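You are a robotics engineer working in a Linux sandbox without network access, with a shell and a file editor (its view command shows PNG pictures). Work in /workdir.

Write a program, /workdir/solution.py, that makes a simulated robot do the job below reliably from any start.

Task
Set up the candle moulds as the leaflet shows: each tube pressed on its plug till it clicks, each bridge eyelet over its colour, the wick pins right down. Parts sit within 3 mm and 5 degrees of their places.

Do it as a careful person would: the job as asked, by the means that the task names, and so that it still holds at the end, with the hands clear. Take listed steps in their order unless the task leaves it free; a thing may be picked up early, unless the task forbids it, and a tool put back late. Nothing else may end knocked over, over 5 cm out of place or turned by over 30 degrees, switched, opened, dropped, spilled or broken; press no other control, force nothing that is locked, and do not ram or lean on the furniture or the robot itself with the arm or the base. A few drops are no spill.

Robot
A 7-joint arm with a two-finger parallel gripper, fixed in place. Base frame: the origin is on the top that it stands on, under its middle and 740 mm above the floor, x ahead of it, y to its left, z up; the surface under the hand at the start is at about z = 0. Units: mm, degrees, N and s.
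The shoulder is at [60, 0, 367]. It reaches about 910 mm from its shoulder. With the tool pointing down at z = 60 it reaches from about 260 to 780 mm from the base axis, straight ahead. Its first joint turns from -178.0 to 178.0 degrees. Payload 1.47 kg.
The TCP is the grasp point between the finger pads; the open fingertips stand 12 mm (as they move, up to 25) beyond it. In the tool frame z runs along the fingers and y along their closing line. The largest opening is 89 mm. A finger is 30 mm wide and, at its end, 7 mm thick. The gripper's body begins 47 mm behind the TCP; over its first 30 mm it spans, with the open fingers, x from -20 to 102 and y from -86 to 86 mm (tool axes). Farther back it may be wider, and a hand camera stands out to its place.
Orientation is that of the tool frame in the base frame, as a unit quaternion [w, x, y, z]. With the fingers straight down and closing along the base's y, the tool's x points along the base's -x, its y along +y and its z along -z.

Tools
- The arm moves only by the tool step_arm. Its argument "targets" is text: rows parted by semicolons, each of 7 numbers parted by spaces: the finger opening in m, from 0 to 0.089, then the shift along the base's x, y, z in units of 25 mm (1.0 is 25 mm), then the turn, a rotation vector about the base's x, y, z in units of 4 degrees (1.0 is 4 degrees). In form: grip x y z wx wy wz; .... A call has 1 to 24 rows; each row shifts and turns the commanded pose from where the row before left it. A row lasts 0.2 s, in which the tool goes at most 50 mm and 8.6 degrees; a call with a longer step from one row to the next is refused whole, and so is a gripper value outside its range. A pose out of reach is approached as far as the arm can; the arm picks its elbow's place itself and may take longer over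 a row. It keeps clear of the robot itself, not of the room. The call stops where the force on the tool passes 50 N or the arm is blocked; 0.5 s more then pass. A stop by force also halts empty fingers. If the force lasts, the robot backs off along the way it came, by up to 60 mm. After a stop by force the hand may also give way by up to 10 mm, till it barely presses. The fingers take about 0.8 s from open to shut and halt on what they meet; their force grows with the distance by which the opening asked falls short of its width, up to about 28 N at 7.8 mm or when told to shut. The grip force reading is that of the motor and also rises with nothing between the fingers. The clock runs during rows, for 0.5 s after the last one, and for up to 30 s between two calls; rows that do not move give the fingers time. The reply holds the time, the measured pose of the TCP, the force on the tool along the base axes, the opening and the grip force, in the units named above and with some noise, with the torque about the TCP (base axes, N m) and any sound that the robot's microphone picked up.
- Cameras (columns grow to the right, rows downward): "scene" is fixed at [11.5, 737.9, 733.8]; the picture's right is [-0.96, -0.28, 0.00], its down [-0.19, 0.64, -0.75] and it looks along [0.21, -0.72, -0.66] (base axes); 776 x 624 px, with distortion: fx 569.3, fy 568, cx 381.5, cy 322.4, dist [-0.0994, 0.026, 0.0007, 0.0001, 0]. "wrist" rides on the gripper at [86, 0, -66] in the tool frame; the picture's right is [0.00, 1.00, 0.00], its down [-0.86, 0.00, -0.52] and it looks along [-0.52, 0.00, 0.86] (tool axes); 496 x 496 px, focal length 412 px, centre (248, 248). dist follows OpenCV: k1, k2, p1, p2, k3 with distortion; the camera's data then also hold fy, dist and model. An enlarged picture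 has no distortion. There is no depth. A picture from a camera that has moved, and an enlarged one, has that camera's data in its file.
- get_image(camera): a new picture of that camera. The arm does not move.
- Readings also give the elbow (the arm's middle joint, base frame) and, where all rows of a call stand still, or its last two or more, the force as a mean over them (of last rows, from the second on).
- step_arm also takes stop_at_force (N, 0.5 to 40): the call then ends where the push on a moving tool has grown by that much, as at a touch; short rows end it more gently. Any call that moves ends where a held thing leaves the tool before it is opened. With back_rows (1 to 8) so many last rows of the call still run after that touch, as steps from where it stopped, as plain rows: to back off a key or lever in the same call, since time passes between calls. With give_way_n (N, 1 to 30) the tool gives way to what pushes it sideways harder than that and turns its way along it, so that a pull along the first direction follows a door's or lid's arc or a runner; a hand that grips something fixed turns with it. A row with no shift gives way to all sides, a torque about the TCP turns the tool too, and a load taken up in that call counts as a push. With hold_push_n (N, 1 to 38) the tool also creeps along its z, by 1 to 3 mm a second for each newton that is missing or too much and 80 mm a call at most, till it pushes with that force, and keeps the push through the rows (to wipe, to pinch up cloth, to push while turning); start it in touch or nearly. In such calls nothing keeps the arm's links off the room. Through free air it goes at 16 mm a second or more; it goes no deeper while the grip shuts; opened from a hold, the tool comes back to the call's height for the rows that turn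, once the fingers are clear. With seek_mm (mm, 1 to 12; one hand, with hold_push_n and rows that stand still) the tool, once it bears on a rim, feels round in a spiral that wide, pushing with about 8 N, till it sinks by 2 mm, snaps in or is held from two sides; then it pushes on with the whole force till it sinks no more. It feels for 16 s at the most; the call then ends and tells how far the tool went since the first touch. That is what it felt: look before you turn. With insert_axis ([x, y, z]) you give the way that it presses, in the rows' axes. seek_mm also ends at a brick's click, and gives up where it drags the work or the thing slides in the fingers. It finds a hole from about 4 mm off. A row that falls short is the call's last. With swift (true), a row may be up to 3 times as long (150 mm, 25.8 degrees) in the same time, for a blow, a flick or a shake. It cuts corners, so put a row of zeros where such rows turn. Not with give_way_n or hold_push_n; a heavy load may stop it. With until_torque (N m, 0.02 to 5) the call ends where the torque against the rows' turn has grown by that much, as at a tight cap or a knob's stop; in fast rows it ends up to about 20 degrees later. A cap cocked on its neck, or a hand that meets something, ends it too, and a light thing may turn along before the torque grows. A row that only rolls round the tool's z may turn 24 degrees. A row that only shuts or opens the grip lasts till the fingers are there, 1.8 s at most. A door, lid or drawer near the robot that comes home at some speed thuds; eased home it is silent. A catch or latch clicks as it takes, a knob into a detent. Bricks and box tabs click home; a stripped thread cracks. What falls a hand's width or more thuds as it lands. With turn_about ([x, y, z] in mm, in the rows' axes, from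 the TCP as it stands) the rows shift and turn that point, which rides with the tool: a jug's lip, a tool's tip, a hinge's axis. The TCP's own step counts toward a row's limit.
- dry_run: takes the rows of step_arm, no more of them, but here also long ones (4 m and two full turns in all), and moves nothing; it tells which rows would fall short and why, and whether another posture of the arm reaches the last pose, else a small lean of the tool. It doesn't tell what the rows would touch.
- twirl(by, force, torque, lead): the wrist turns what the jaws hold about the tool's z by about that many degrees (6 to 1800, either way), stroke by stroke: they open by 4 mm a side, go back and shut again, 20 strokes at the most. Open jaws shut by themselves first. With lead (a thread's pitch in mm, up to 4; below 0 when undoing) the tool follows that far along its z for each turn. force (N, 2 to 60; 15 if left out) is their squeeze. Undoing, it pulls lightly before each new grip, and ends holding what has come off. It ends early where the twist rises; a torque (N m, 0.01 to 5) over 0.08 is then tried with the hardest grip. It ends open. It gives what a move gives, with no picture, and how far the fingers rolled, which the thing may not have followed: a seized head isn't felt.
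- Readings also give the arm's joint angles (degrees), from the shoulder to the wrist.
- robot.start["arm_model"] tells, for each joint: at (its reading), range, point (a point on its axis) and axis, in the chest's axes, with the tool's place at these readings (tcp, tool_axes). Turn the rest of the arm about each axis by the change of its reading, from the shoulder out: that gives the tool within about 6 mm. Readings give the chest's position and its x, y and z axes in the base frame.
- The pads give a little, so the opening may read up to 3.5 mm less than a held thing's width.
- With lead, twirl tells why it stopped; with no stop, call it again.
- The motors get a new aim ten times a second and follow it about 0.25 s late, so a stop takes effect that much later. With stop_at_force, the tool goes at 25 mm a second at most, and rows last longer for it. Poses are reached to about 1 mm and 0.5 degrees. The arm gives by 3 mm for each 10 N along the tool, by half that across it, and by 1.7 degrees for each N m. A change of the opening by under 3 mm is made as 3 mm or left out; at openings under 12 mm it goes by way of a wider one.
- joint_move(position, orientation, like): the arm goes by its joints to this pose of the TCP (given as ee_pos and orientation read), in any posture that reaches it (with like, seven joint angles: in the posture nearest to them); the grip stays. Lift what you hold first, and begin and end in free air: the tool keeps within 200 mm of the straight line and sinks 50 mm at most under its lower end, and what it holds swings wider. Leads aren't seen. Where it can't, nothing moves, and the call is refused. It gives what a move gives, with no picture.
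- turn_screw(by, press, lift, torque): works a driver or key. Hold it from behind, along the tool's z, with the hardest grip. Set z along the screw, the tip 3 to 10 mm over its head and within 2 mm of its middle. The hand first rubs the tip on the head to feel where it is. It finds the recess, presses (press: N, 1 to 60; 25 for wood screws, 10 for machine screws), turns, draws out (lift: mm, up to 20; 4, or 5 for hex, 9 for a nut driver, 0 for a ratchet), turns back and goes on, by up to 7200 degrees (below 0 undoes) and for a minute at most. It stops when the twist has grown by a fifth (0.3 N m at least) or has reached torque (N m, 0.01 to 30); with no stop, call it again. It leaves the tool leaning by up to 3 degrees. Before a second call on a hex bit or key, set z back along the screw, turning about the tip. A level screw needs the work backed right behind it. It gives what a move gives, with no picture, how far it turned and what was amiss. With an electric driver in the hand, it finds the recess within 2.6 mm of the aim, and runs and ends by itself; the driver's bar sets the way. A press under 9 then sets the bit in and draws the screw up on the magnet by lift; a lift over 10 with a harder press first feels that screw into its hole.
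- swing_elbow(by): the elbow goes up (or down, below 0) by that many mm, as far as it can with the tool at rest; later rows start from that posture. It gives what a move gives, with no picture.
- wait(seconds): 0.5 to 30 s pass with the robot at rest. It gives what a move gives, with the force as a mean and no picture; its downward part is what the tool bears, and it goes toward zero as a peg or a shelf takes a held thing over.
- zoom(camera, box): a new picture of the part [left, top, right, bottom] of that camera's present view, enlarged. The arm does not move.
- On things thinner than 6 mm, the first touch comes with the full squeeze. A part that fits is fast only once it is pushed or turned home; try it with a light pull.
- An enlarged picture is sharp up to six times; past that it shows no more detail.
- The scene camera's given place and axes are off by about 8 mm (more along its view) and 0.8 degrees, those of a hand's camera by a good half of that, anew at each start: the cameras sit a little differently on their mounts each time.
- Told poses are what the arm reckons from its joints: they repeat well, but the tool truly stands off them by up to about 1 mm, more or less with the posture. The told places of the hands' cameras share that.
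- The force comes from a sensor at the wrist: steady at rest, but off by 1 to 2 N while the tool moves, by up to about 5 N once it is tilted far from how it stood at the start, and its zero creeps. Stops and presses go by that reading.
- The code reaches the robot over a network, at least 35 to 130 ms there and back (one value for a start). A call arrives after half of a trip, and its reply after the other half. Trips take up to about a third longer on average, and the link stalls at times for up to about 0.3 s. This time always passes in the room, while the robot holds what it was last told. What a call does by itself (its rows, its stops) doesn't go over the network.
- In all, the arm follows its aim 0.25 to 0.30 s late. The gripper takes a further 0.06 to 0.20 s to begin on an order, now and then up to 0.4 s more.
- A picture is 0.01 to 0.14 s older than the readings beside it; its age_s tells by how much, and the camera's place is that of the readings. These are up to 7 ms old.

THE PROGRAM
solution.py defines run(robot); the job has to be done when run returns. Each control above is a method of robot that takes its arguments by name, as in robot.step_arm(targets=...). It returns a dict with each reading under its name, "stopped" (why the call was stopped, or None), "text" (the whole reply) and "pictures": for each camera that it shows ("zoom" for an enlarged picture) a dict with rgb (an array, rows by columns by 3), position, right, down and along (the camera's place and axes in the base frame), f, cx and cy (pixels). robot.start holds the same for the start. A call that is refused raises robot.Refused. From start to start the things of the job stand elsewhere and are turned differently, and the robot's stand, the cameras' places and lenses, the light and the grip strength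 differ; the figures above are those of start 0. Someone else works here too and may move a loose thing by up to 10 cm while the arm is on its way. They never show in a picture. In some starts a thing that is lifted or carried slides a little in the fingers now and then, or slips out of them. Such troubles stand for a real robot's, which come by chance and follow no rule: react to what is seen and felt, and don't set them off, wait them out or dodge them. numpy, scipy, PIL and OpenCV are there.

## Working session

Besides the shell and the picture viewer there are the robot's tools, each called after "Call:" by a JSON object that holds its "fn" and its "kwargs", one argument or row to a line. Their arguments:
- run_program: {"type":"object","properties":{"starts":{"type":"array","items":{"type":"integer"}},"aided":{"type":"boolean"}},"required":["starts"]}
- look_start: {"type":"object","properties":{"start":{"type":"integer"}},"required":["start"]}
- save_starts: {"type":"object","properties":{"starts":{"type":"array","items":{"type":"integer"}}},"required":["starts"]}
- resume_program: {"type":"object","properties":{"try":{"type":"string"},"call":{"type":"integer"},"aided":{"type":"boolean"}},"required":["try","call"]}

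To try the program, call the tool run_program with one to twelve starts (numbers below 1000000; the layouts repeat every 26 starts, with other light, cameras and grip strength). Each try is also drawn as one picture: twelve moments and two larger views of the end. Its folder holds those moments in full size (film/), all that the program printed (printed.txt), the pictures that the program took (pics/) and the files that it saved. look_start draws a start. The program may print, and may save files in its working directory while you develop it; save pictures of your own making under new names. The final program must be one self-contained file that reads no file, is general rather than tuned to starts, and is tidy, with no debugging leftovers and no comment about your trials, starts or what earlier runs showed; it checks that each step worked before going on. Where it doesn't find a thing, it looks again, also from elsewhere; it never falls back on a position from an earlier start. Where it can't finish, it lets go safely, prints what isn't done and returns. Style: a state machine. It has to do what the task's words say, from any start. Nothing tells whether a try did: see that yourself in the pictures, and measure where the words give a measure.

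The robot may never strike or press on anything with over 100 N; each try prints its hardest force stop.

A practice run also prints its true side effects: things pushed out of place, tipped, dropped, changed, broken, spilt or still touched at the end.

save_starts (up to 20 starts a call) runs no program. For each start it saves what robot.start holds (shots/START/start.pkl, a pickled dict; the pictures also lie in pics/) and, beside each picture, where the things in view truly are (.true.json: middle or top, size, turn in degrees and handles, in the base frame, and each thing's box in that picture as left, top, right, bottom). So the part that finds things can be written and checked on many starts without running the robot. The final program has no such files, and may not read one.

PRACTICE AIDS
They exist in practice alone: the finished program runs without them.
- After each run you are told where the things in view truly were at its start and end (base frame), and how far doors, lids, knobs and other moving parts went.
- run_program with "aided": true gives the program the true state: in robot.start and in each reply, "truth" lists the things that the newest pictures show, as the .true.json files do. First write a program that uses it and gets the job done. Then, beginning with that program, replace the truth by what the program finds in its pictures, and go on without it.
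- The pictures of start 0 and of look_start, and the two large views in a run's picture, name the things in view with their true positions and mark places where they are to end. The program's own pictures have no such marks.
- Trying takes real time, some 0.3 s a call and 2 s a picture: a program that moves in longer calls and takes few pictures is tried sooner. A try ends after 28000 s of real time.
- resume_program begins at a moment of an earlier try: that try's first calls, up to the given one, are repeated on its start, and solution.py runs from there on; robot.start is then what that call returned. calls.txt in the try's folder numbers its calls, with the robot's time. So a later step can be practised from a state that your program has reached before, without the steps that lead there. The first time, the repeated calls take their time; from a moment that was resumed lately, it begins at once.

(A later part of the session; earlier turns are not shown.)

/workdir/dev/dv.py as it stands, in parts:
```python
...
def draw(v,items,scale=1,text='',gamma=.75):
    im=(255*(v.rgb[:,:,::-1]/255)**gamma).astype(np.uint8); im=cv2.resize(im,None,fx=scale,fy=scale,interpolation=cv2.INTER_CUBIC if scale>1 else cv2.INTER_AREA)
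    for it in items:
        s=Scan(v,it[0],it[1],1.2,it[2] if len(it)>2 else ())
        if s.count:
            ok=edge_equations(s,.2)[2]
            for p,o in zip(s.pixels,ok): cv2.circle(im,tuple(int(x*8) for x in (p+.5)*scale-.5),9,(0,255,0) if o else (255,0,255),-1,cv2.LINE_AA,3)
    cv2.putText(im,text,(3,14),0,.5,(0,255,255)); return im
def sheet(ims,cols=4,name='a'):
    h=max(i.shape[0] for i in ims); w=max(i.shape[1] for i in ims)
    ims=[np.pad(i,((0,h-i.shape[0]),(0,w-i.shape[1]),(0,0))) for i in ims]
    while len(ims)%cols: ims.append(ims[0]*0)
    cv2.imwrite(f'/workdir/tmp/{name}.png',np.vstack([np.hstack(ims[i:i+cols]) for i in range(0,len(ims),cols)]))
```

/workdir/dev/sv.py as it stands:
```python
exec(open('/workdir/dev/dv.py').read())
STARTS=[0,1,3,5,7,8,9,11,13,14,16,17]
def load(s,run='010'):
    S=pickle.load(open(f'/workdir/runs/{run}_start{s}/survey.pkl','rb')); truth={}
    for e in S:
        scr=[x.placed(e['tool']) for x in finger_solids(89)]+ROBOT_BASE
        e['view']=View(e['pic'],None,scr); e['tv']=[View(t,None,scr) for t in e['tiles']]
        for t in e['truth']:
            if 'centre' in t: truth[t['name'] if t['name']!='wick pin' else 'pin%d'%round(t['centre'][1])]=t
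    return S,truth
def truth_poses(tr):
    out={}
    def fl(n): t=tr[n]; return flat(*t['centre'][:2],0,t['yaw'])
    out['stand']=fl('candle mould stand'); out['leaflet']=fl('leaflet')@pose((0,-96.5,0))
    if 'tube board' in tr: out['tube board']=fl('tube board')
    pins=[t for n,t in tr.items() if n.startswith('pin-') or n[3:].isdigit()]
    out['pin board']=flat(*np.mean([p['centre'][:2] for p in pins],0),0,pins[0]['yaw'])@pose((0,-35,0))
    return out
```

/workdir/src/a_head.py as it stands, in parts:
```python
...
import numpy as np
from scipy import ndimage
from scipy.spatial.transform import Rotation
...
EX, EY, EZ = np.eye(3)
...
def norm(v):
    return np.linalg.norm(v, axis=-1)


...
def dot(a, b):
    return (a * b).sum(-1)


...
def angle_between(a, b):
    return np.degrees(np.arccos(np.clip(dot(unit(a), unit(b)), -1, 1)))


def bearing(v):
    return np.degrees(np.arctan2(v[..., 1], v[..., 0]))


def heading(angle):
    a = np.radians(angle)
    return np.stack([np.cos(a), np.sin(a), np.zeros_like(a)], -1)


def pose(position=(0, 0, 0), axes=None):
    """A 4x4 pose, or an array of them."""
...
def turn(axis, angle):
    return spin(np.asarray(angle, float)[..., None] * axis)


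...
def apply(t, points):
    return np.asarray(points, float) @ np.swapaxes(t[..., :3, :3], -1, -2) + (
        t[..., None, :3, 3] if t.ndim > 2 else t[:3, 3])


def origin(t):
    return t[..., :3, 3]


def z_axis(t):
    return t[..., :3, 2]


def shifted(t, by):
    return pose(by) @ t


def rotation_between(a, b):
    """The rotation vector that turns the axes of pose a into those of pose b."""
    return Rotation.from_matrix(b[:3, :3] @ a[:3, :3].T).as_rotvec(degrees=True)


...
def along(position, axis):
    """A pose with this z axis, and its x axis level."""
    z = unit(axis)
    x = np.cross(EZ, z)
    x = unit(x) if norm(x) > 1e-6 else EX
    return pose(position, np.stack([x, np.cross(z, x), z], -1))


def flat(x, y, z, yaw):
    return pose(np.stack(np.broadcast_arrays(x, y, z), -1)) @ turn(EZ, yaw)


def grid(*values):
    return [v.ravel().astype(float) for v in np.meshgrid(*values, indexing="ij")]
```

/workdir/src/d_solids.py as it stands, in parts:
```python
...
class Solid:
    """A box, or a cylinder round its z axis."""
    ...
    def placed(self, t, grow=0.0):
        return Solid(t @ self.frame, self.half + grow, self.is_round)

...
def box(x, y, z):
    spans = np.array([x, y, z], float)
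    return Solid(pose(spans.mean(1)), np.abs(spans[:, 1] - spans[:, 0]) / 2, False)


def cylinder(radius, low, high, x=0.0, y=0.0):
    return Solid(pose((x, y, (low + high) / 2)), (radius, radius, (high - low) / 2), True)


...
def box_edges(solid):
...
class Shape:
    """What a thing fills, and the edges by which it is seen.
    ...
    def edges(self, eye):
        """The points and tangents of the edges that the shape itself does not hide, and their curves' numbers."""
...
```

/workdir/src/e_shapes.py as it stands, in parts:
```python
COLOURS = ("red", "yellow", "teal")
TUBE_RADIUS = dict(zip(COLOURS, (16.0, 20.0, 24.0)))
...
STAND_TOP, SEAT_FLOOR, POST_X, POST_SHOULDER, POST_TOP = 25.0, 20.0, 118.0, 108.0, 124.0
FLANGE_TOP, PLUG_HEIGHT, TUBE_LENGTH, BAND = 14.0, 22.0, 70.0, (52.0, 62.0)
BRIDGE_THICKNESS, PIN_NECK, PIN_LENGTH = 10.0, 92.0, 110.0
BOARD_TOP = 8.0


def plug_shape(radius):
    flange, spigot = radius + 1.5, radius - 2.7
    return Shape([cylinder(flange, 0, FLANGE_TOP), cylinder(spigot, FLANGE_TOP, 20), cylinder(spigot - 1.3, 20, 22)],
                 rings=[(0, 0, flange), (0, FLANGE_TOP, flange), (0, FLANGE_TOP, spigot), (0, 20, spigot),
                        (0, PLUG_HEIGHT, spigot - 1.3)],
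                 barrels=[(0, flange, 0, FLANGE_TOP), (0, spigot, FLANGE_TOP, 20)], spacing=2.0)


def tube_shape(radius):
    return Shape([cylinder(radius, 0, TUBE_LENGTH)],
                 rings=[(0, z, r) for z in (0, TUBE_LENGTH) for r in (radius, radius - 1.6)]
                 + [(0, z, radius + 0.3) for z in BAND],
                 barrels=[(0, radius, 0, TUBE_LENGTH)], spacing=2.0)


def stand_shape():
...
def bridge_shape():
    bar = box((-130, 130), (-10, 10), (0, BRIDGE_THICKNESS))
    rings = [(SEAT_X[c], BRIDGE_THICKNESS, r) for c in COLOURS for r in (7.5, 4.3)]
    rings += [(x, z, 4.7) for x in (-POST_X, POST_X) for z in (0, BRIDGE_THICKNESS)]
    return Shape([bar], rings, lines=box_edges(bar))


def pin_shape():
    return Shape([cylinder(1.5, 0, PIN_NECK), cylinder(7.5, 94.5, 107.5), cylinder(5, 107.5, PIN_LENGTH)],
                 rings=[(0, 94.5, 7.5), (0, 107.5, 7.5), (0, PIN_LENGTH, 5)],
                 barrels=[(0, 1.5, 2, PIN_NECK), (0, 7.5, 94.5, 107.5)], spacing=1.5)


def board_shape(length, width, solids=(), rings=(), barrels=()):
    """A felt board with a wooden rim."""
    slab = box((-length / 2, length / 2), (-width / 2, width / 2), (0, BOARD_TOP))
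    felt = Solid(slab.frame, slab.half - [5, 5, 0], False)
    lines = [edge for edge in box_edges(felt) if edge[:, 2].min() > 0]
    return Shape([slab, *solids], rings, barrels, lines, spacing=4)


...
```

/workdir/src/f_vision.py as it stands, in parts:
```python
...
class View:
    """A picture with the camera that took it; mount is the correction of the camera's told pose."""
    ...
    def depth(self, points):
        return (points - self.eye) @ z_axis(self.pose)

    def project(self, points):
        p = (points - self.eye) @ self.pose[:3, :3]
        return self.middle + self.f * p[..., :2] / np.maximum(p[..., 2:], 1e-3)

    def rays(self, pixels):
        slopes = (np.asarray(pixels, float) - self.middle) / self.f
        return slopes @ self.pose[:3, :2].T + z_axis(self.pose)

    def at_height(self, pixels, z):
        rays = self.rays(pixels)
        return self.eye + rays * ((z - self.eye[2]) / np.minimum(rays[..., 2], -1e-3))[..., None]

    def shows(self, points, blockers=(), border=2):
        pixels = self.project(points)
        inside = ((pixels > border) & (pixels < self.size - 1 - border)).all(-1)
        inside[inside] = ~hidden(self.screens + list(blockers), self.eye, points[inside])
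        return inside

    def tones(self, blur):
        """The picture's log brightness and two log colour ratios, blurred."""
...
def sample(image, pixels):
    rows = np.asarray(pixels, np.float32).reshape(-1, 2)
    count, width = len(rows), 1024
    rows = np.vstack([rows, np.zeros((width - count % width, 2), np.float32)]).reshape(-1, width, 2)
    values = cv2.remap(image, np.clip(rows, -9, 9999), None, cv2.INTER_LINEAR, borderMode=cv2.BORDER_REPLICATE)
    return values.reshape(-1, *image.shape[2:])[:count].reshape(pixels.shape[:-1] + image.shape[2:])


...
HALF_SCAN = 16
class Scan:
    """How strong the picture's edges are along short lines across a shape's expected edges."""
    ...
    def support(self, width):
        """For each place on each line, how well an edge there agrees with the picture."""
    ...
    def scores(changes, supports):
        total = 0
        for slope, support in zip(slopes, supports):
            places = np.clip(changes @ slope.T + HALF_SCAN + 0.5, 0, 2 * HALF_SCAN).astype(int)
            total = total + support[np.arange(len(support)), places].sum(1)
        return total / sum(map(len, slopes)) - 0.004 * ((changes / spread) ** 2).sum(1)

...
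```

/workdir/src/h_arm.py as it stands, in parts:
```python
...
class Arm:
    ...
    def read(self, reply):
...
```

View /workdir/tmp/a.png

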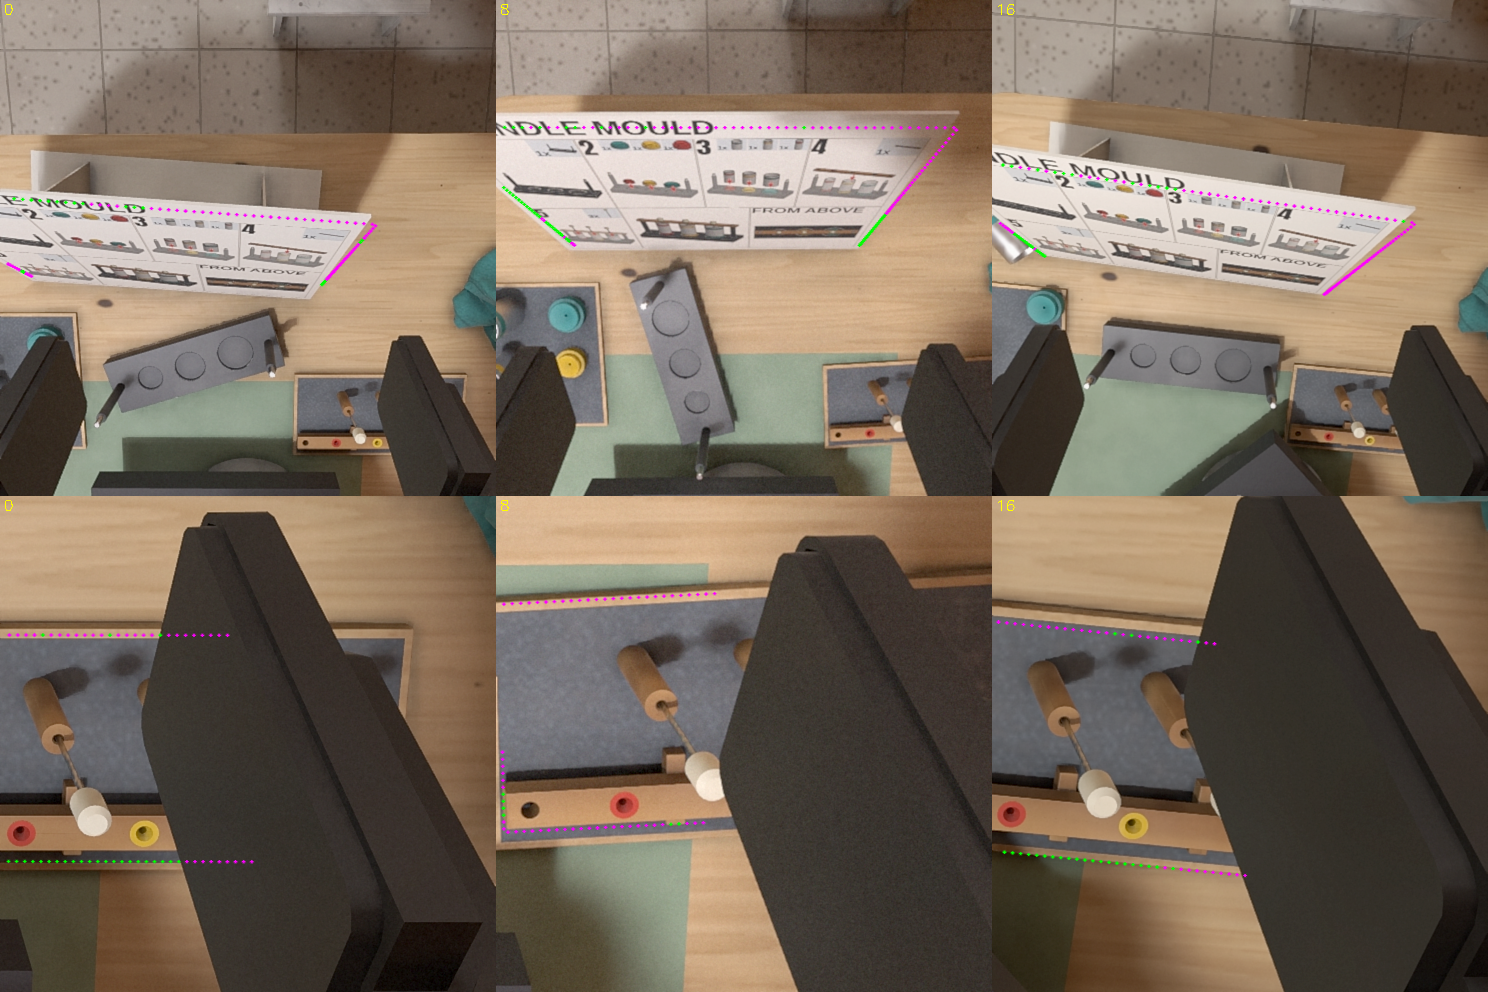

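```bash
cd /workdir && python - <<'E'
s=open('/workdir/src/e_shapes.py').read()
a=s.index('def board_shape')
s=s[:a]+'''def board_shape(length, width, holders=(), rests=()):
    """A felt board with a wooden rim."""
    slab = box((-length / 2, length / 2), (-width / 2, width / 2), (0, BOARD_TOP))
    felt = Solid(slab.frame, slab.half - [5, 5, 0], False)
    return Shape([slab] + [cylinder(8, 0, HOLDER_TOP, x, y) for x, y in holders] + list(rests),
                 lines=[edge for edge in box_edges(felt) if edge[:, 2].min() > 0], spacing=4)


def leaflet_shape():
    """A card that leans back (toward +y) from its lower edge on the x axis, on two props and a flat foot."""
    lean = turn(EX, 60)
    card = box((-210, 210), (0, 303), (-3, 0))
    return Shape([card.placed(lean), box((-210, 210), (10, 193), (0, 2)), box((-175, 175), (70, 175), (0, 110))],
                 lines=[apply(lean, edge) for edge in box_edges(card) if edge[:, 2].min() > -1], spacing=6)


PLUG = {c: plug_shape(TUBE_RADIUS[c]) for c in COLOURS}
TUBE = {c: tube_shape(TUBE_RADIUS[c]) for c in COLOURS}
STAND, BRIDGE, PIN, LEAFLET = stand_shape(), bridge_shape(), pin_shape(), leaflet_shape()
TUBE_BOARD = board_shape(180, 230)
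PIN_BOARD = board_shape(270, 140, HOLDERS, [box((x - 7, x + 7), (-55, -15), (0, REST_TOP)) for x in (-38, 38)])
'''
s=s.replace("BOARD_TOP = 8.0\n","BOARD_TOP, REST_TOP, HOLDER_TOP, HOLDERS = 8.0, 16.0, 53.0, ((-60.0, 35.0), (0.0, 35.0), (60.0, 35.0))\n")
open('/workdir/src/e_shapes.py','w').write(s)
s=open('/workdir/src/a_head.py').read()
s=s.replace("from scipy import ndimage","from scipy import fft, ndimage")
open('/workdir/src/a_head.py','w').write(s)
E
cat > src/i_find.py <<'E'


# ---------------------------------------------------------------- finding the large, level things

CELL, MAP_CORNER, MAP_CELLS = 3.0, np.array([-300.0, -960.0]), (400, 640)


def edge_map(views, z):
    """The views' edges, laid on the level plane at height z: each cell holds its edge's doubled angle."""
    x, y = np.indices(MAP_CELLS) * CELL + MAP_CORNER[:, None, None]
    points = np.dstack([x, y, np.full(MAP_CELLS, z)])
    total, weights = np.zeros(MAP_CELLS, complex), np.zeros(MAP_CELLS)
    for view in views:
        shown = np.kron(view.shows(points[2::4, 2::4], border=6), np.ones((4, 4)))
        weight = shown * ((view.eye[2] - z) / norm(points - view.eye)) ** 4
        across, down = np.gradient(sample(view.tones(1.0), view.project(points)) * [1, 1.5, 1.5], axis=(0, 1))
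        doubled = ((across + 1j * down) ** 2).sum(-1)
        total += weight * doubled / (np.abs(doubled) + 0.06 ** 2)
        weights += weight
    return total / (weights + 0.02)


def search_level(shape, views, levels, count, base=0.0, half_turn=True):
    """The level poses, with the shape's origin at height base, at which most of its edges lie on seen ones."""
    points, tangents, _ = shape.edges(np.array([0.0, -300.0, 3000.0]))
    blur = ndimage.fourier_gaussian(np.ones(MAP_CELLS), 1.0)
    layers = []
    for z in levels:
        near = np.abs(points[:, 2] - z) < 4
        spectrum = (fft.fft2(edge_map(views, base + z)) * blur).astype(np.complex64)
        layers.append((spectrum, points[near], bearing(tangents[near]) + 90))
    best, best_yaw = np.full(MAP_CELLS, -np.inf), np.zeros(MAP_CELLS)
    for yaw in np.arange(0, 180 if half_turn else 360, 2.5):
        product = 0
        for spectrum, own, normals in layers:
            template = np.zeros(MAP_CELLS, np.complex64)
            cells = np.round(apply(turn(EZ, yaw), own)[:, :2] / CELL).astype(int)
            np.add.at(template, tuple(cells.T), np.exp(2j * np.radians(normals + yaw)))
            product = product + spectrum * fft.fft2(template).conj()
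        score = fft.ifft2(product).real / sum(len(own) for _, own, _ in layers)
        best_yaw[score > best], best = yaw, np.maximum(score, best)
    peaks = np.argwhere(best == ndimage.maximum_filter(best, 11))
    peaks = sorted(map(tuple, peaks), key=lambda cell: -best[cell])[:count]
    return [(flat(*(MAP_CORNER + CELL * np.array(cell)), base, best_yaw[cell]), best[cell]) for cell in peaks]
E
sed -i 's/scr=\[x.placed(e\[.tool.\])/scr=[x.placed(e["tool"],5)/' dev/sv.py
cat > tmp/t1.py <<'E'
exec(open('/workdir/dev/sv.py').read())
for s in map(int,sys.argv[1:]):
    S,tr=load(s); tp=truth_poses(tr); views=[e['view'] for e in S]; o='%2d'%s; t=time.time()
    for n,shape,lv,ht in (('stand',STAND,[25],True),('tube board',TUBE_BOARD,[8],True),('pin board',PIN_BOARD,[8],True),('leaflet',LEAFLET,[0,262],False)):
        R=search_level(shape,views,lv,5,half_turn=ht)
        o+=' |'+n[:4]+' '+' '.join('%.2f%s'%(sc,'*' if n in tp and norm(origin(P)-origin(tp[n]))<15 else '') for P,sc in R[:4])
    print(o,round(time.time()-t))
E
(python tmp/t1.py 0 1 3 5 7 8 & python tmp/t1.py 9 11 13 14 16 17; wait) 2>&1 | sort -n
```

```text
                     ~~~~~~~~~~~^^^^
                     ~~~~~~~~~~~^^^^
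    S,tr=load(s); tp=truth_poses(tr); views=[e['view'] for e in S]; o='%2d'%s; t=time.time()
    S,tr=load(s); tp=truth_poses(tr); views=[e['view'] for e in S]; o='%2d'%s; t=time.time()
  File "/workdir/tmp/t1.py", line 3, in <module>
  File "/workdir/tmp/t1.py", line 3, in <module>
  File "<string>", line 13, in fl
  File "<string>", line 13, in fl
  File "<string>", line 14, in truth_poses
  File "<string>", line 14, in truth_poses
 0 |stan 0.41* 0.31 0.28 0.27 |tube 0.68 0.47 0.46 0.41 |pin  0.71* 0.52 0.52 0.40 |leaf 0.60* 0.54 0.48 0.48 2
KeyError: 'leaflet'
KeyError: 'leaflet'
Traceback (most recent call last):
Traceback (most recent call last):
11 |stan 0.39* 0.34 0.30 0.24 |tube 0.49 0.36 0.35 0.34 |pin  0.67* 0.42 0.42 0.42 |leaf 0.49* 0.48 0.48 0.48 2
```

```bash
cd /workdir && python - <<'E'
s=open('dev/sv.py').read()
s=s.replace("        for t in e['truth']:","        for t in e['truth']+json.load(open(f'/workdir/shots/{s}/pics/000_scene.true.json'))['things']:")
s=s.replace("; out['leaflet']=fl('leaflet')@pose((0,-96.5,0))","\n    if 'leaflet' in tr: out['leaflet']=fl('leaflet')@pose((0,-96.5,0))")
open('dev/sv.py','w').write(s)
s=open('tmp/t1.py').read()
s=s.replace("'*' if n in tp and norm(origin(P)-origin(tp[n]))<15 else ''","'?' if n not in tp else '*' if norm(origin(P)-origin(tp[n]))<15 else ' '")
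open('tmp/t1.py','w').write(s)
E
(python tmp/t1.py 0 1 3 5 7 8 & python tmp/t1.py 9 11 13 14 16 17; wait) 2>&1 | sort -n
```

```text
 0 |stan 0.41* 0.31  0.28  0.27  |tube 0.68* 0.47  0.46  0.41  |pin  0.71* 0.52  0.52  0.40  |leaf 0.60* 0.54  0.48  0.48  2
 1 |stan 0.39* 0.33  0.27  0.26  |tube 0.62* 0.46  0.46  0.43  |pin  0.71* 0.56  0.55  0.43  |leaf 0.53* 0.47  0.40  0.39  2
 3 |stan 0.37* 0.33  0.24  0.23  |tube 0.44? 0.39? 0.35? 0.34? |pin  0.67* 0.45  0.45  0.40  |leaf 0.45  0.45  0.45  0.44  2
 5 |stan 0.38  0.36* 0.32  0.29  |tube 0.47? 0.44? 0.41? 0.36? |pin  0.67* 0.47  0.46  0.38  |leaf 0.60* 0.55  0.55  0.52  2
 7 |stan 0.45* 0.31  0.31  0.31  |tube 0.61* 0.52  0.38  0.36  |pin  0.75* 0.42  0.41  0.41  |leaf 0.61* 0.46  0.45  0.44  2
 8 |stan 0.45* 0.38  0.35  0.30  |tube 0.71? 0.45? 0.42? 0.42? |pin  0.66* 0.47  0.47  0.45  |leaf 0.66* 0.52  0.51  0.48  2
 9 |stan 0.42* 0.35  0.30  0.29  |tube 0.55* 0.47  0.37  0.36  |pin  0.71* 0.46  0.42  0.41  |leaf 0.57* 0.46  0.45  0.45  2
11 |stan 0.39* 0.34  0.30  0.24  |tube 0.49? 0.36? 0.35? 0.34? |pin  0.67* 0.42  0.42  0.42  |leaf 0.49* 0.48  0.48  0.48  2
13 |stan 0.39* 0.28  0.24  0.24  |tube 0.52? 0.46? 0.44? 0.35? |pin  0.49* 0.45  0.38  0.38  |leaf 0.45? 0.41? 0.36? 0.36? 2
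14 |stan 0.40* 0.31  0.26  0.24  |tube 0.52* 0.50  0.49  0.46  |pin  0.72* 0.47  0.47  0.44  |leaf 0.60* 0.56  0.53  0.48  2
16 |stan 0.38* 0.34  0.27  0.24  |tube 0.61* 0.47  0.37  0.36  |pin  0.70* 0.46  0.45  0.44  |leaf 0.61* 0.50  0.50  0.48  2
17 |stan 0.39* 0.31  0.26  0.22  |tube 0.45* 0.38  0.38  0.37  |pin  0.68* 0.44  0.37  0.36  |leaf 0.64? 0.48? 0.47? 0.47? 2
```

```bash
cd /workdir && cat > tmp/t2.py <<'E'
exec(open('/workdir/dev/sv.py').read())
for s in STARTS:
    S,tr=load(s); tp=truth_poses(tr); views=[e['view'] for e in S]; o='%2d'%s
    def tone(P):
        v=[sample(w.tones(1.0),w.project(P))[w.shows(P)] for w in views]; v=np.vstack(v)
        return '%.1f %5.2f %5.2f'%tuple(np.median(v,0))
    X,Y=grid(np.linspace(-1,1,9),np.linspace(-1,1,9))
    o+=' st '+tone(apply(tp['stand'],np.c_[X*100,Y*35,0*X+25]))
    o+=' |felt '+tone(apply(tp['pin board'],np.c_[X*120,Y*25+35,0*X+8]))
    if 'leaflet' in tp: o+=' |leaf '+tone(apply(tp['leaflet']@turn(EX,60),np.c_[X*200,Y*140+150,0*X]))
    o+=' |wood '+tone(apply(tp['pin board'],np.c_[X*20+170,Y*60,0*X]))
    o+=' |mat '+tone(apply(tp['pin board'],np.c_[X*20-160,Y*20-60,0*X]))
    print(o)
E
python tmp/t2.py
```

```text
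 0 st 4.5  0.02  0.04 |felt 4.4  0.00  0.05 |leaf 5.2  0.07 -0.03 |wood 4.9  0.23 -0.29 |mat 3.8 -0.03 -0.26
 1 st 4.5  0.02  0.06 |felt 4.4 -0.00  0.08 |leaf 5.0  0.08 -0.02 |wood nan   nan   nan |mat 4.6 -0.07 -0.16
 3 st 4.5  0.01  0.03 |felt 4.4  0.00  0.04 |leaf 5.2  0.06 -0.05 |wood 4.8  0.22 -0.30 |mat 4.8 -0.12 -0.18
 5 st 4.6  0.06  0.00 |felt 4.3  0.08  0.00 |leaf 5.3  0.10 -0.07 |wood 4.3  0.38 -0.40 |mat 4.0  0.07 -0.31
 7 st 4.5 -0.00  0.05 |felt 4.5 -0.03  0.07 |leaf 5.2  0.04 -0.02 |wood 5.0  0.19 -0.27 |mat 4.9 -0.13 -0.15
 8 st 4.5  0.03  0.04 |felt 4.5  0.01  0.06 |leaf 5.2  0.09 -0.04 |wood 4.8  0.27 -0.31 |mat 4.5 -0.03 -0.21
 9 st 4.5  0.00  0.07 |felt 4.5 -0.03  0.10 |leaf 5.2  0.06 -0.01 |wood 5.0  0.21 -0.26 |mat 3.9 -0.03 -0.24
11 st 4.6  0.01  0.03 |felt 4.5 -0.01  0.05 |leaf 5.3  0.05 -0.04 |wood 5.0  0.20 -0.30 |mat 5.0 -0.13 -0.17
13 st 4.5  0.04  0.02 |felt 4.3  0.08 -0.00 |wood nan   nan   nan |mat 4.4 -0.01 -0.23
14 st 4.6  0.01  0.02 |felt 4.3  0.04  0.01 |leaf 5.3  0.06 -0.06 |wood 4.3  0.35 -0.40 |mat 4.0  0.03 -0.30
16 st 4.5  0.02  0.02 |felt 4.5 -0.01  0.05 |leaf 5.3  0.07 -0.05 |wood 5.0  0.22 -0.32 |mat 3.7  0.01 -0.32
17 st 4.6  0.04  0.03 |felt 4.6  0.02  0.05 |wood 5.1  0.23 -0.28 |mat 5.0 -0.09 -0.16
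numpy/_core/fromnumeric.py:3860: RuntimeWarning: Mean of empty slice.
  return _methods._mean(a, axis=axis, dtype=dtype,
numpy/_core/_methods.py:136: RuntimeWarning: invalid value encountered in divide
  ret = um.true_divide(
```

```bash
cd /workdir && cat > src/i_find.py <<'E'


# ---------------------------------------------------------------- finding the large, level things

CELL, MAP_CORNER, MAP_CELLS = 3.0, np.array([-300.0, -960.0]), (400, 640)


def above(value, limit, softness):
    return np.clip(0.5 + (value - limit) / (2 * softness), 0, 1)


def edge_feature(tones):
    """The doubled angle of the edge in each cell, as a complex number of length up to one."""
    across, down = np.gradient(tones * [1, 1.5, 1.5], axis=(0, 1))
    doubled = ((across + 1j * down) ** 2).sum(-1)
    return doubled / (np.abs(doubled) + 0.06 ** 2)


def dark_grey(tones):
    return above(tones[..., 2], -0.1, 0.06) * above(-tones[..., 0], -4.85, 0.2)


def paper_white(tones):
    return above(tones[..., 2], -0.16, 0.06) * above(tones[..., 0], 4.95, 0.25)


def level_map(views, z, feature):
    """A feature of the views, laid on the level plane at height z."""
    x, y = np.indices(MAP_CELLS) * CELL + MAP_CORNER[:, None, None]
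    points = np.dstack([x, y, np.full(MAP_CELLS, z)])
    total, weights = 0, 0.01
    for view in views:
        shown = np.kron(view.shows(points[2::4, 2::4], border=6), np.ones((4, 4)))
        weight = shown * ((view.eye[2] - z) / norm(points - view.eye)) ** 4
        total = total + weight * feature(sample(view.tones(1.0), view.project(points)))
        weights = weights + weight
    return total / weights


def edge_layer(shape, z):
    """A shape's edges at height z, as a layer: the feature, its height, points, weights and how fast they turn."""
    points, tangents, _ = shape.edges(np.array([0.0, -300.0, 3000.0]))
    near = np.abs(points[:, 2] - z) < 4
    return edge_feature, z, points[near], -np.exp(2j * np.radians(bearing(tangents[near]))) / near.sum(), 2


def face_layer(feature, z, half_x, half_y, middle_y=0.0, border=0.0):
    """A rectangle that shows a feature, with a border that does not."""
    x, y = grid(np.arange(-half_x - 21, half_x + 22, 6), np.arange(-half_y - 21, half_y + 22, 6))
    outside = np.maximum(np.abs(x) - half_x, np.abs(y) - half_y)
    weights = 0.8 * (outside < 0) / (outside < 0).sum() - border * (outside > 6) / (outside > 6).sum()
    return feature, z, np.stack([x, y + middle_y, 0 * x], -1), weights, 0


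LAYERS = {
    STAND: [edge_layer(STAND, STAND_TOP), face_layer(dark_grey, STAND_TOP, 132, 42, border=0.8)],
    TUBE_BOARD: [edge_layer(TUBE_BOARD, BOARD_TOP), face_layer(dark_grey, BOARD_TOP, 85, 110, border=0.8)],
    PIN_BOARD: [edge_layer(PIN_BOARD, BOARD_TOP), face_layer(dark_grey, BOARD_TOP, 130, 65, border=0.8)],
    LEAFLET: [edge_layer(LEAFLET, 0), edge_layer(LEAFLET, 262), face_layer(paper_white, 40, 210, 24, 23),
              face_layer(paper_white, 222, 210, 24, 128)]}


def search_level(layers, views, count):
    """The poses on the table at which a thing's layers agree best with the views, with their scores."""
    blur = ndimage.fourier_gaussian(np.ones(MAP_CELLS), 1.0)
    spectra = [(fft.fft2(level_map(views, z, feature)) * blur).astype(np.complex64) for feature, z, *_ in layers]
    best, best_yaw = np.full(MAP_CELLS, -np.inf), np.zeros(MAP_CELLS)
    for yaw in np.arange(0, 360, 2.5):
        product = 0
        for spectrum, (_, _, points, weights, rate) in zip(spectra, layers):
            template = np.zeros(MAP_CELLS, np.complex64)
            cells = np.round(apply(turn(EZ, yaw), points)[:, :2] / CELL).astype(int)
            np.add.at(template, tuple(cells.T), weights * np.exp(1j * rate * np.radians(yaw)))
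            product = product + spectrum * fft.fft2(template).conj()
        score = fft.ifft2(product).real
        best_yaw[score > best], best = yaw, np.maximum(score, best)
    peaks = np.argwhere(best == ndimage.maximum_filter(best, 21))
    peaks = sorted(map(tuple, peaks), key=lambda cell: -best[cell])[:count]
    return [(flat(*(MAP_CORNER + CELL * np.array(cell)), 0, best_yaw[cell]), best[cell]) for cell in peaks]
E
cat > tmp/t1.py <<'E'
exec(open('/workdir/dev/sv.py').read())
for s in map(int,sys.argv[1:]):
    S,tr=load(s); tp=truth_poses(tr); views=[e['view'] for e in S]; o='%2d'%s; t=time.time()
    for n,shape in (('stand',STAND),('tube board',TUBE_BOARD),('pin board',PIN_BOARD),('leaflet',LEAFLET)):
        R=search_level(LAYERS[shape],views,3)
        o+=' |'+n[:4]+' '+' '.join('%.2f%s'%(sc,'?' if n not in tp else '*' if norm(origin(P)-origin(tp[n]))<15 else ' ') for P,sc in R)
        if n in tp: o+=' %4.1f %6.1f'%(norm(origin(R[0][0])-origin(tp[n])),rotation_between(R[0][0],tp[n])[2])
    print(o,round(time.time()-t))
E
(python tmp/t1.py 0 1 3 5 7 8 & python tmp/t1.py 9 11 13 14 16 17; wait) 2>&1 | sort -n
```

```text
 0 |stan 1.19* 0.91  0.55   2.2   -0.5 |tube 1.28* 0.81  0.79   5.4 -180.0 |pin  1.20* 0.86  0.85   4.1    0.0 |leaf 2.17* 1.51  1.25   6.0   -1.5 4
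 1 |stan 1.18* 0.98  0.57   0.0   -1.0 |tube 1.20* 0.78  0.70   1.0 -180.0 |pin  1.23* 0.82  0.81   1.5   -0.5 |leaf 1.77* 1.37  1.35   3.8    0.5 4
 3 |stan 1.15* 0.94  0.60   7.2    0.0 |tube 1.05? 0.80? 0.60? |pin  1.14* 0.81  0.71   6.0  178.5 |leaf 1.67* 1.56  1.53   8.8    0.0 4
 5 |stan 0.98  0.98* 0.62  320.4 -171.5 |tube 0.97? 0.80? 0.75? |pin  1.13* 0.78  0.76   7.3   -0.5 |leaf 2.32* 1.78  1.45   6.6    0.5 4
 7 |stan 1.14* 0.97  0.77   4.2    0.0 |tube 1.21* 0.78  0.70   5.1    0.5 |pin  1.29* 0.77  0.66   2.2 -179.0 |leaf 2.30* 1.85  1.03   3.6    1.0 4
 8 |stan 1.07* 0.99  0.70   5.1    0.0 |tube 1.34? 0.82? 0.72? |pin  1.19* 0.77  0.75   9.1 -179.5 |leaf 2.37* 1.96  1.11   3.2    0.0 5
 9 |stan 1.15* 0.99  0.66   3.2   -0.5 |tube 1.09* 0.89  0.65   2.2  178.5 |pin  1.22* 0.84  0.71   1.6 -180.0 |leaf 2.29* 1.55  1.46   4.8   -0.5 4
11 |stan 1.08* 1.00  0.51   7.1    1.5 |tube 1.08? 0.82? 0.65? |pin  1.17* 0.80  0.70   5.1 -177.5 |leaf 2.22* 1.76  1.33   5.9    0.0 5
13 |stan 1.20* 0.62  0.58  11.0    0.0 |tube 1.05? 0.79? 0.60? |pin  0.78  0.77  0.77* 309.0   11.0 |leaf 1.51? 1.15? 1.15? 4
14 |stan 1.08* 0.89  0.63   3.6   -0.5 |tube 1.05* 0.84  0.82   7.1    0.0 |pin  1.20* 0.83  0.81   3.7    1.5 |leaf 2.37* 1.61  1.37   4.2   -1.0 4
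16 |stan 1.12* 0.96  0.57   6.1   -1.0 |tube 1.21* 0.83  0.79   3.6 -180.0 |pin  1.18* 0.85  0.79   6.8  179.0 |leaf 2.34* 1.43  1.32   2.9   -0.5 5
17 |stan 1.13* 0.92  0.60   2.8    0.0 |tube 1.02* 0.78  0.61   2.8    0.0 |pin  1.18* 0.77  0.67   1.4 -178.5 |leaf 2.47? 1.77? 1.67? 4
```

```bash
cd /workdir && cat > src/j_parts.py <<'E'


# ---------------------------------------------------------------- finding the loose parts

def colour_mask(view, colour):
    light, red, blue = np.moveaxis(view.tones(0.8), -1, 0)
    if colour == "red":
        return (red + 0.8 * blue > 0.45) & (red > 0.55)
    if colour == "yellow":
        return (blue + 1.2 * red < -0.5) & (blue < -0.75)
    if colour == "teal":
        return (red < -0.35) & (blue > -0.35)
    return (light > 4.9) & (np.abs(blue + 0.15) < 0.09) & (np.abs(red - 0.08) < 0.07)


def blobs(view, colour, smallest, largest):
    """The patches of a colour whose size on the table lies in a range (square mm): mask and middle pixel."""
    mask = cv2.morphologyEx(colour_mask(view, colour).astype(np.uint8), cv2.MORPH_CLOSE, np.ones((3, 3)))
    count, labels, stats, middles = cv2.connectedComponentsWithStats(mask)
    for i in range(1, count):
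        area = stats[i, cv2.CC_STAT_AREA] * (view.depth(view.at_height(middles[i], 30)) / view.f) ** 2
        if smallest < area < largest:
            yield labels == i, middles[i]


def painted(radius, low, high, ends):
    """Points on a cylinder's coloured faces, and their outward normals times their areas."""
    angles, shares = grid(np.arange(0, 360, 10), np.linspace(0.1, 0.9, 5))
    spokes, share = heading(angles), shares[:, None]
    faces = [(radius * spokes + (low + share * (high - low)) * EZ, spokes * 2 * (high - low))]
    if ends:
        faces += [(radius * np.sqrt(share) * spokes + z * EZ, 0 * spokes + side * radius * EZ)
                  for z, side in ((low, -1), (high, 1))]
    points, normals = (np.vstack(values) for values in zip(*faces))
    return points, normals * np.pi * radius / len(spokes)


class Kind:
    """A kind of round part: its shape, colour, coloured faces, and its width and length."""

    def __init__(self, name, shape, colour, paint, radius, length):
        self.name, self.shape, self.colour, self.paint = name, shape, colour, paint
        self.radius, self.length = radius, length

    def middle(self, at):
        return apply(at, [0, 0, self.length / 2])

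    def rests(self):
        """The ways in which it can rest on a floor at height zero."""
        centred = pose((0, 0, -self.length / 2))
        upright = [along(self.length / 2 * EZ, axis) @ centred for axis in (EZ, -EZ)]
        step = 500 / self.length
        return np.array(upright + [along(self.radius * EZ, heading(yaw)) @ centred for yaw in np.arange(0, 360, step)])

    def seen_paint(self, poses, view):
        """For each pose, the pixels of the coloured points, and how many square pixels each stands for."""
        points, normals = apply(poses, self.paint[0]), self.paint[1] @ np.swapaxes(poses[:, :3, :3], 1, 2)
        areas = np.maximum(dot(normals, view.eye - points), 0) * view.f ** 2 / view.depth(points) ** 3
        return points, areas

    def colour_share(self, at, views, blockers=()):
        """How much of what should be coloured is."""
        right = total = 1e-6
        for view in views:
            points, areas = (value[0] for value in self.seen_paint(at[None], view))
            areas = areas * view.shows(points, blockers)
            right += areas @ sample(colour_mask(view, self.colour).astype(np.float32), view.project(points))
            total += areas.sum()
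        return right / (total + 1e-3)

    def guesses(self, view, mask, middle, floor):
        """Resting poses whose coloured faces would cover a blob, with the overlap of the two."""
        poses = shifted(self.rests(), floor * EZ + view.at_height(middle, floor + 20) * [1, 1, 0])
        for _ in range(2):
            points, areas = self.seen_paint(poses, view)
            centres = (points * areas[..., None]).sum(1) / areas.sum(1)[:, None].clip(1e-6)
            poses = shifted(poses, view.at_height(middle, centres[:, 2]) - centres)
        points, areas = self.seen_paint(poses, view)
        areas = areas * view.shows(points)
        both = dot(areas, sample(mask.astype(np.float32), view.project(points)))
        return poses, both / (areas.sum(1) + mask.sum() - both)

    def fit(self, at, views, shift, tilt, blockers=(), reaches=(6.0, 2.5)):
        frame = pose(self.middle(at), at[:3, :3])
        return fit(self.shape, at, views, [shift] * 3 + [tilt, tilt, 0], frame, blockers, reaches)


PLUGS = {c: Kind(f"{c} plug", PLUG[c], c, painted(r + 1, 0, 18, True), r + 1.5, PLUG_HEIGHT)
         for c, r in TUBE_RADIUS.items()}
TUBES = {c: Kind(f"{c} tube", TUBE[c], c, painted(r + 0.3, *BAND, False), r, TUBE_LENGTH)
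         for c, r in TUBE_RADIUS.items()}
PINS = {c: Kind(f"pin for the {c} mould", PIN, "cream", painted(7.5, 94, 109, True), 5, PIN_LENGTH) for c in COLOURS}


def evidence(shape, at, views, blockers, tolerance):
    """The number of a shape's edge points that lie near a seen edge, less a price for each that should."""
    total = 0.0
    for view in views:
        scan = Scan(view, shape, at, 4 * tolerance, blockers)
        if scan.count:
            total += (scan.support(tolerance * scan.per_mm / scan.step)[:, HALF_SCAN] - 0.35).sum()
    return total


def recognise(kind, view, mask, middle, floors, blockers):
    """The pose of a part that explains a blob, and the evidence for it; None where none does."""
    poses, overlaps = (np.concatenate(v) for v in zip(*(kind.guesses(view, mask, middle, z) for z in floors)))
    poses = poses[overlaps > max(0.3, 0.65 * overlaps.max())]
    poses = sorted(poses, key=lambda at: -evidence(kind.shape, at, [view], blockers, 1.5))
    tried, found = [], []
    for at in poses:
        if len(tried) < 4 and all(angle_between(z_axis(at), z_axis(t)) > 25 or t[2, 3] != at[2, 3] for t in tried):
            tried.append(at)
            at, agreement = kind.fit(at, [view], 3.5, 12 if kind.length < 50 else 5, blockers)
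            if agreement > 0.45 and kind.colour_share(at, [view], blockers) > 0.5:
                found.append((at, evidence(kind.shape, at, [view], blockers, 0.4), agreement))
    return max(found, key=lambda entry: entry[1], default=None)
E
cat > tmp/t3.py <<'E'
exec(open('/workdir/dev/sv.py').read())
TN={'red':'slim','yellow':'middle','teal':'stout'}
ims=[]
def crop(e,P,size):
    "emulated zoom from the tiles"
    v=e['view']; big=np.zeros((1488,1488,3),np.float32)
    if 'big' not in e:
        yy,xx=np.indices((1488,1488)); px=(np.dstack([xx,yy])+.5)/3-.5; pts=v.eye+v.rays(px)*100
        for t in e['tv']:
            u=t.project(pts); ok=((u>=-.5)&(u<=495.5)).all(-1); big[ok]=sample(t.rgb,u[ok])
        e['big']=big
    c=(v.project(P)+.5)*3; h=int(size*v.f/v.depth(P)*1.5); l,t=np.clip(c-h,0,1488-2*h).astype(int)
    p=dict(e['pic']); p.update(rgb=e['big'][t:t+2*h,l:l+2*h],f=v.f*3,cx=p['cx']*3-l,cy=p['cy']*3-t)
    return View(p,None,v.screens)
if __name__=='__main__':
  for s in map(int,sys.argv[1:]):
    S,tr=load(s); t0=time.time(); o='%2d'%s
    for c in COLOURS:
        for kind,name in ((PLUGS[c],c+' mould plug'),(TUBES[c],TN[c]+' mould tube')):
            t=tr[name]; P=np.array(t['centre'])
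            es=sorted([e for e in S if e['view'].shows(P[None],border=30)[0]],key=lambda e:abs(angle_between(e['view'].eye-P,EZ)-25))
            v=crop(es[0],P,150); R=[]
            for m,mid in blobs(v,c,25,5000):
                r=recognise(kind,v,m,mid,[4],[])
                if r: R.append(r)
            R.sort(key=lambda r:-r[1])
            o+=' |'+' & '.join('%4.1f %3.0f/%2d e%3.0f a%.2f'%(norm(kind.middle(r[0])-P),angle_between(z_axis(r[0]),EZ),t['tilt'],r[1],r[2]) for r in R)
            if not R or norm(kind.middle(R[0][0])-P)>18 or abs(angle_between(z_axis(R[0][0]),EZ)-t['tilt'])>8:
                im=draw(v,[(kind.shape,r[0]) for r in R],1,f'{s} {name}'); im[colour_mask(v,c)&(np.indices(v.rgb.shape[:2]).sum(0)%4==0)]=(255,0,0); ims.append(im)
    print(o,round(time.time()-t0))
  if ims: sheet(ims,4,'a'+sys.argv[1])
E
(python tmp/t3.py 0 1 3 5 7 8 & python tmp/t3.py 9 11 13 14 16 17; wait) 2>&1 | sort -n; ls tmp/a*.png
```

```text
 0 | 9.2  18/19 e 44 a0.83 | 6.0  91/90 e  9 a0.45 | 8.7   1/ 0 e 29 a0.80 | |10.8   2/ 0 e 78 a0.89 | 9.1  90/90 e114 a0.97 5
 1 | 3.6   2/ 0 e 66 a0.96 | 2.3  89/90 e 75 a0.88 | 2.3   2/ 0 e 65 a0.91 | 4.0  90/90 e 32 a0.60 | 3.2   1/ 0 e 45 a0.75 | 1.4  90/90 e 88 a0.83 8
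 3 | 8.7   2/ 0 e 43 a0.89 | 6.7  90/90 e 27 a0.65 & 18.6  95/90 e  2 a0.47 | 9.3   1/ 0 e 48 a0.88 | | 7.3  17/17 e 31 a0.67 | 5
 5 | 9.0 177/ 0 e 26 a0.88 |11.7  91/90 e 10 a0.57 | 9.6 178/ 0 e 22 a0.79 | |10.2   1/ 0 e 33 a0.92 |10.3  90/90 e 52 a0.78 6
 7 | 4.6   2/ 0 e 59 a0.94 | 5.6  90/90 e 90 a0.94 &  6.3  90/90 e 88 a0.94 | 4.4   2/ 0 e 80 a0.96 | 6.3  90/90 e 35 a0.65 | 4.9   3/ 0 e 80 a0.83 | 7
 8 | 7.6   2/ 0 e 42 a0.92 | 8.0  90/90 e 49 a0.70 | 4.6   3/ 0 e 43 a0.87 | | 7.0   4/ 0 e 62 a0.91 | 5
 9 | 9.1   2/ 0 e 43 a0.89 | 7.1  90/90 e 51 a0.74 & 106.2  81/90 e -3 a0.46 | 2.3   3/ 0 e 53 a0.96 | 7.6  90/90 e 84 a0.90 | 3.0   2/ 0 e 61 a0.94 | 6.9  90/90 e108 a0.88 6
11 | 9.1   2/ 0 e 51 a0.92 | 8.9  90/90 e 74 a0.91 | 9.6   1/ 0 e 53 a0.93 | |11.7   1/ 0 e 76 a0.90 | 7.6  90/90 e106 a0.86 6
13 |12.6  17/16 e 20 a0.82 |13.5  91/90 e 87 a0.99 & 115.3  90/90 e  1 a0.56 |12.2   2/ 0 e 58 a0.85 |10.5   1/ 0 e 53 a0.80 |12.8   1/ 0 e 74 a0.92 |19.1  85/90 e 30 a0.67 6
14 | 3.8  17/19 e 24 a0.74 | 3.9  90/90 e 63 a0.84 | 7.0   1/ 0 e 32 a0.77 | 8.4  90/90 e 75 a0.85 | 3.7   1/ 0 e 55 a0.91 | 6
16 | 8.2 177/ 0 e 40 a0.99 | 7.2  92/90 e 41 a0.69 &  7.5  92/90 e 25 a0.70 | 4.6   2/ 0 e 53 a0.91 | 4.9  90/90 e 81 a0.86 | 4.2   3/ 0 e 51 a0.83 | 3.9  91/90 e 99 a0.93 6
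17 | 5.9   0/ 0 e 67 a0.91 | 3.4  90/90 e 84 a0.96 &  6.8  90/90 e 27 a0.60 | 4.8   1/ 0 e 81 a0.95 |115.5  91/ 0 e -1 a0.46 | 6.8   1/ 0 e 92 a0.93 | 3.3  90/90 e138 a0.93 5
tmp/a.png
tmp/a0.png
tmp/a9.png
```

```bash
cd /workdir && python - <<'E'
import cv2,numpy as np
a,b=cv2.imread('tmp/a0.png'),cv2.imread('tmp/a9.png'); w=max(a.shape[1],b.shape[1])
cv2.imwrite('tmp/a.png',np.vstack([np.pad(i,((0,0),(0,w-i.shape[1]),(0,0))) for i in (a,b)])); print(a.shape,b.shape)
E
```

```text
(1062, 1416, 3) (676, 1352, 3)
```

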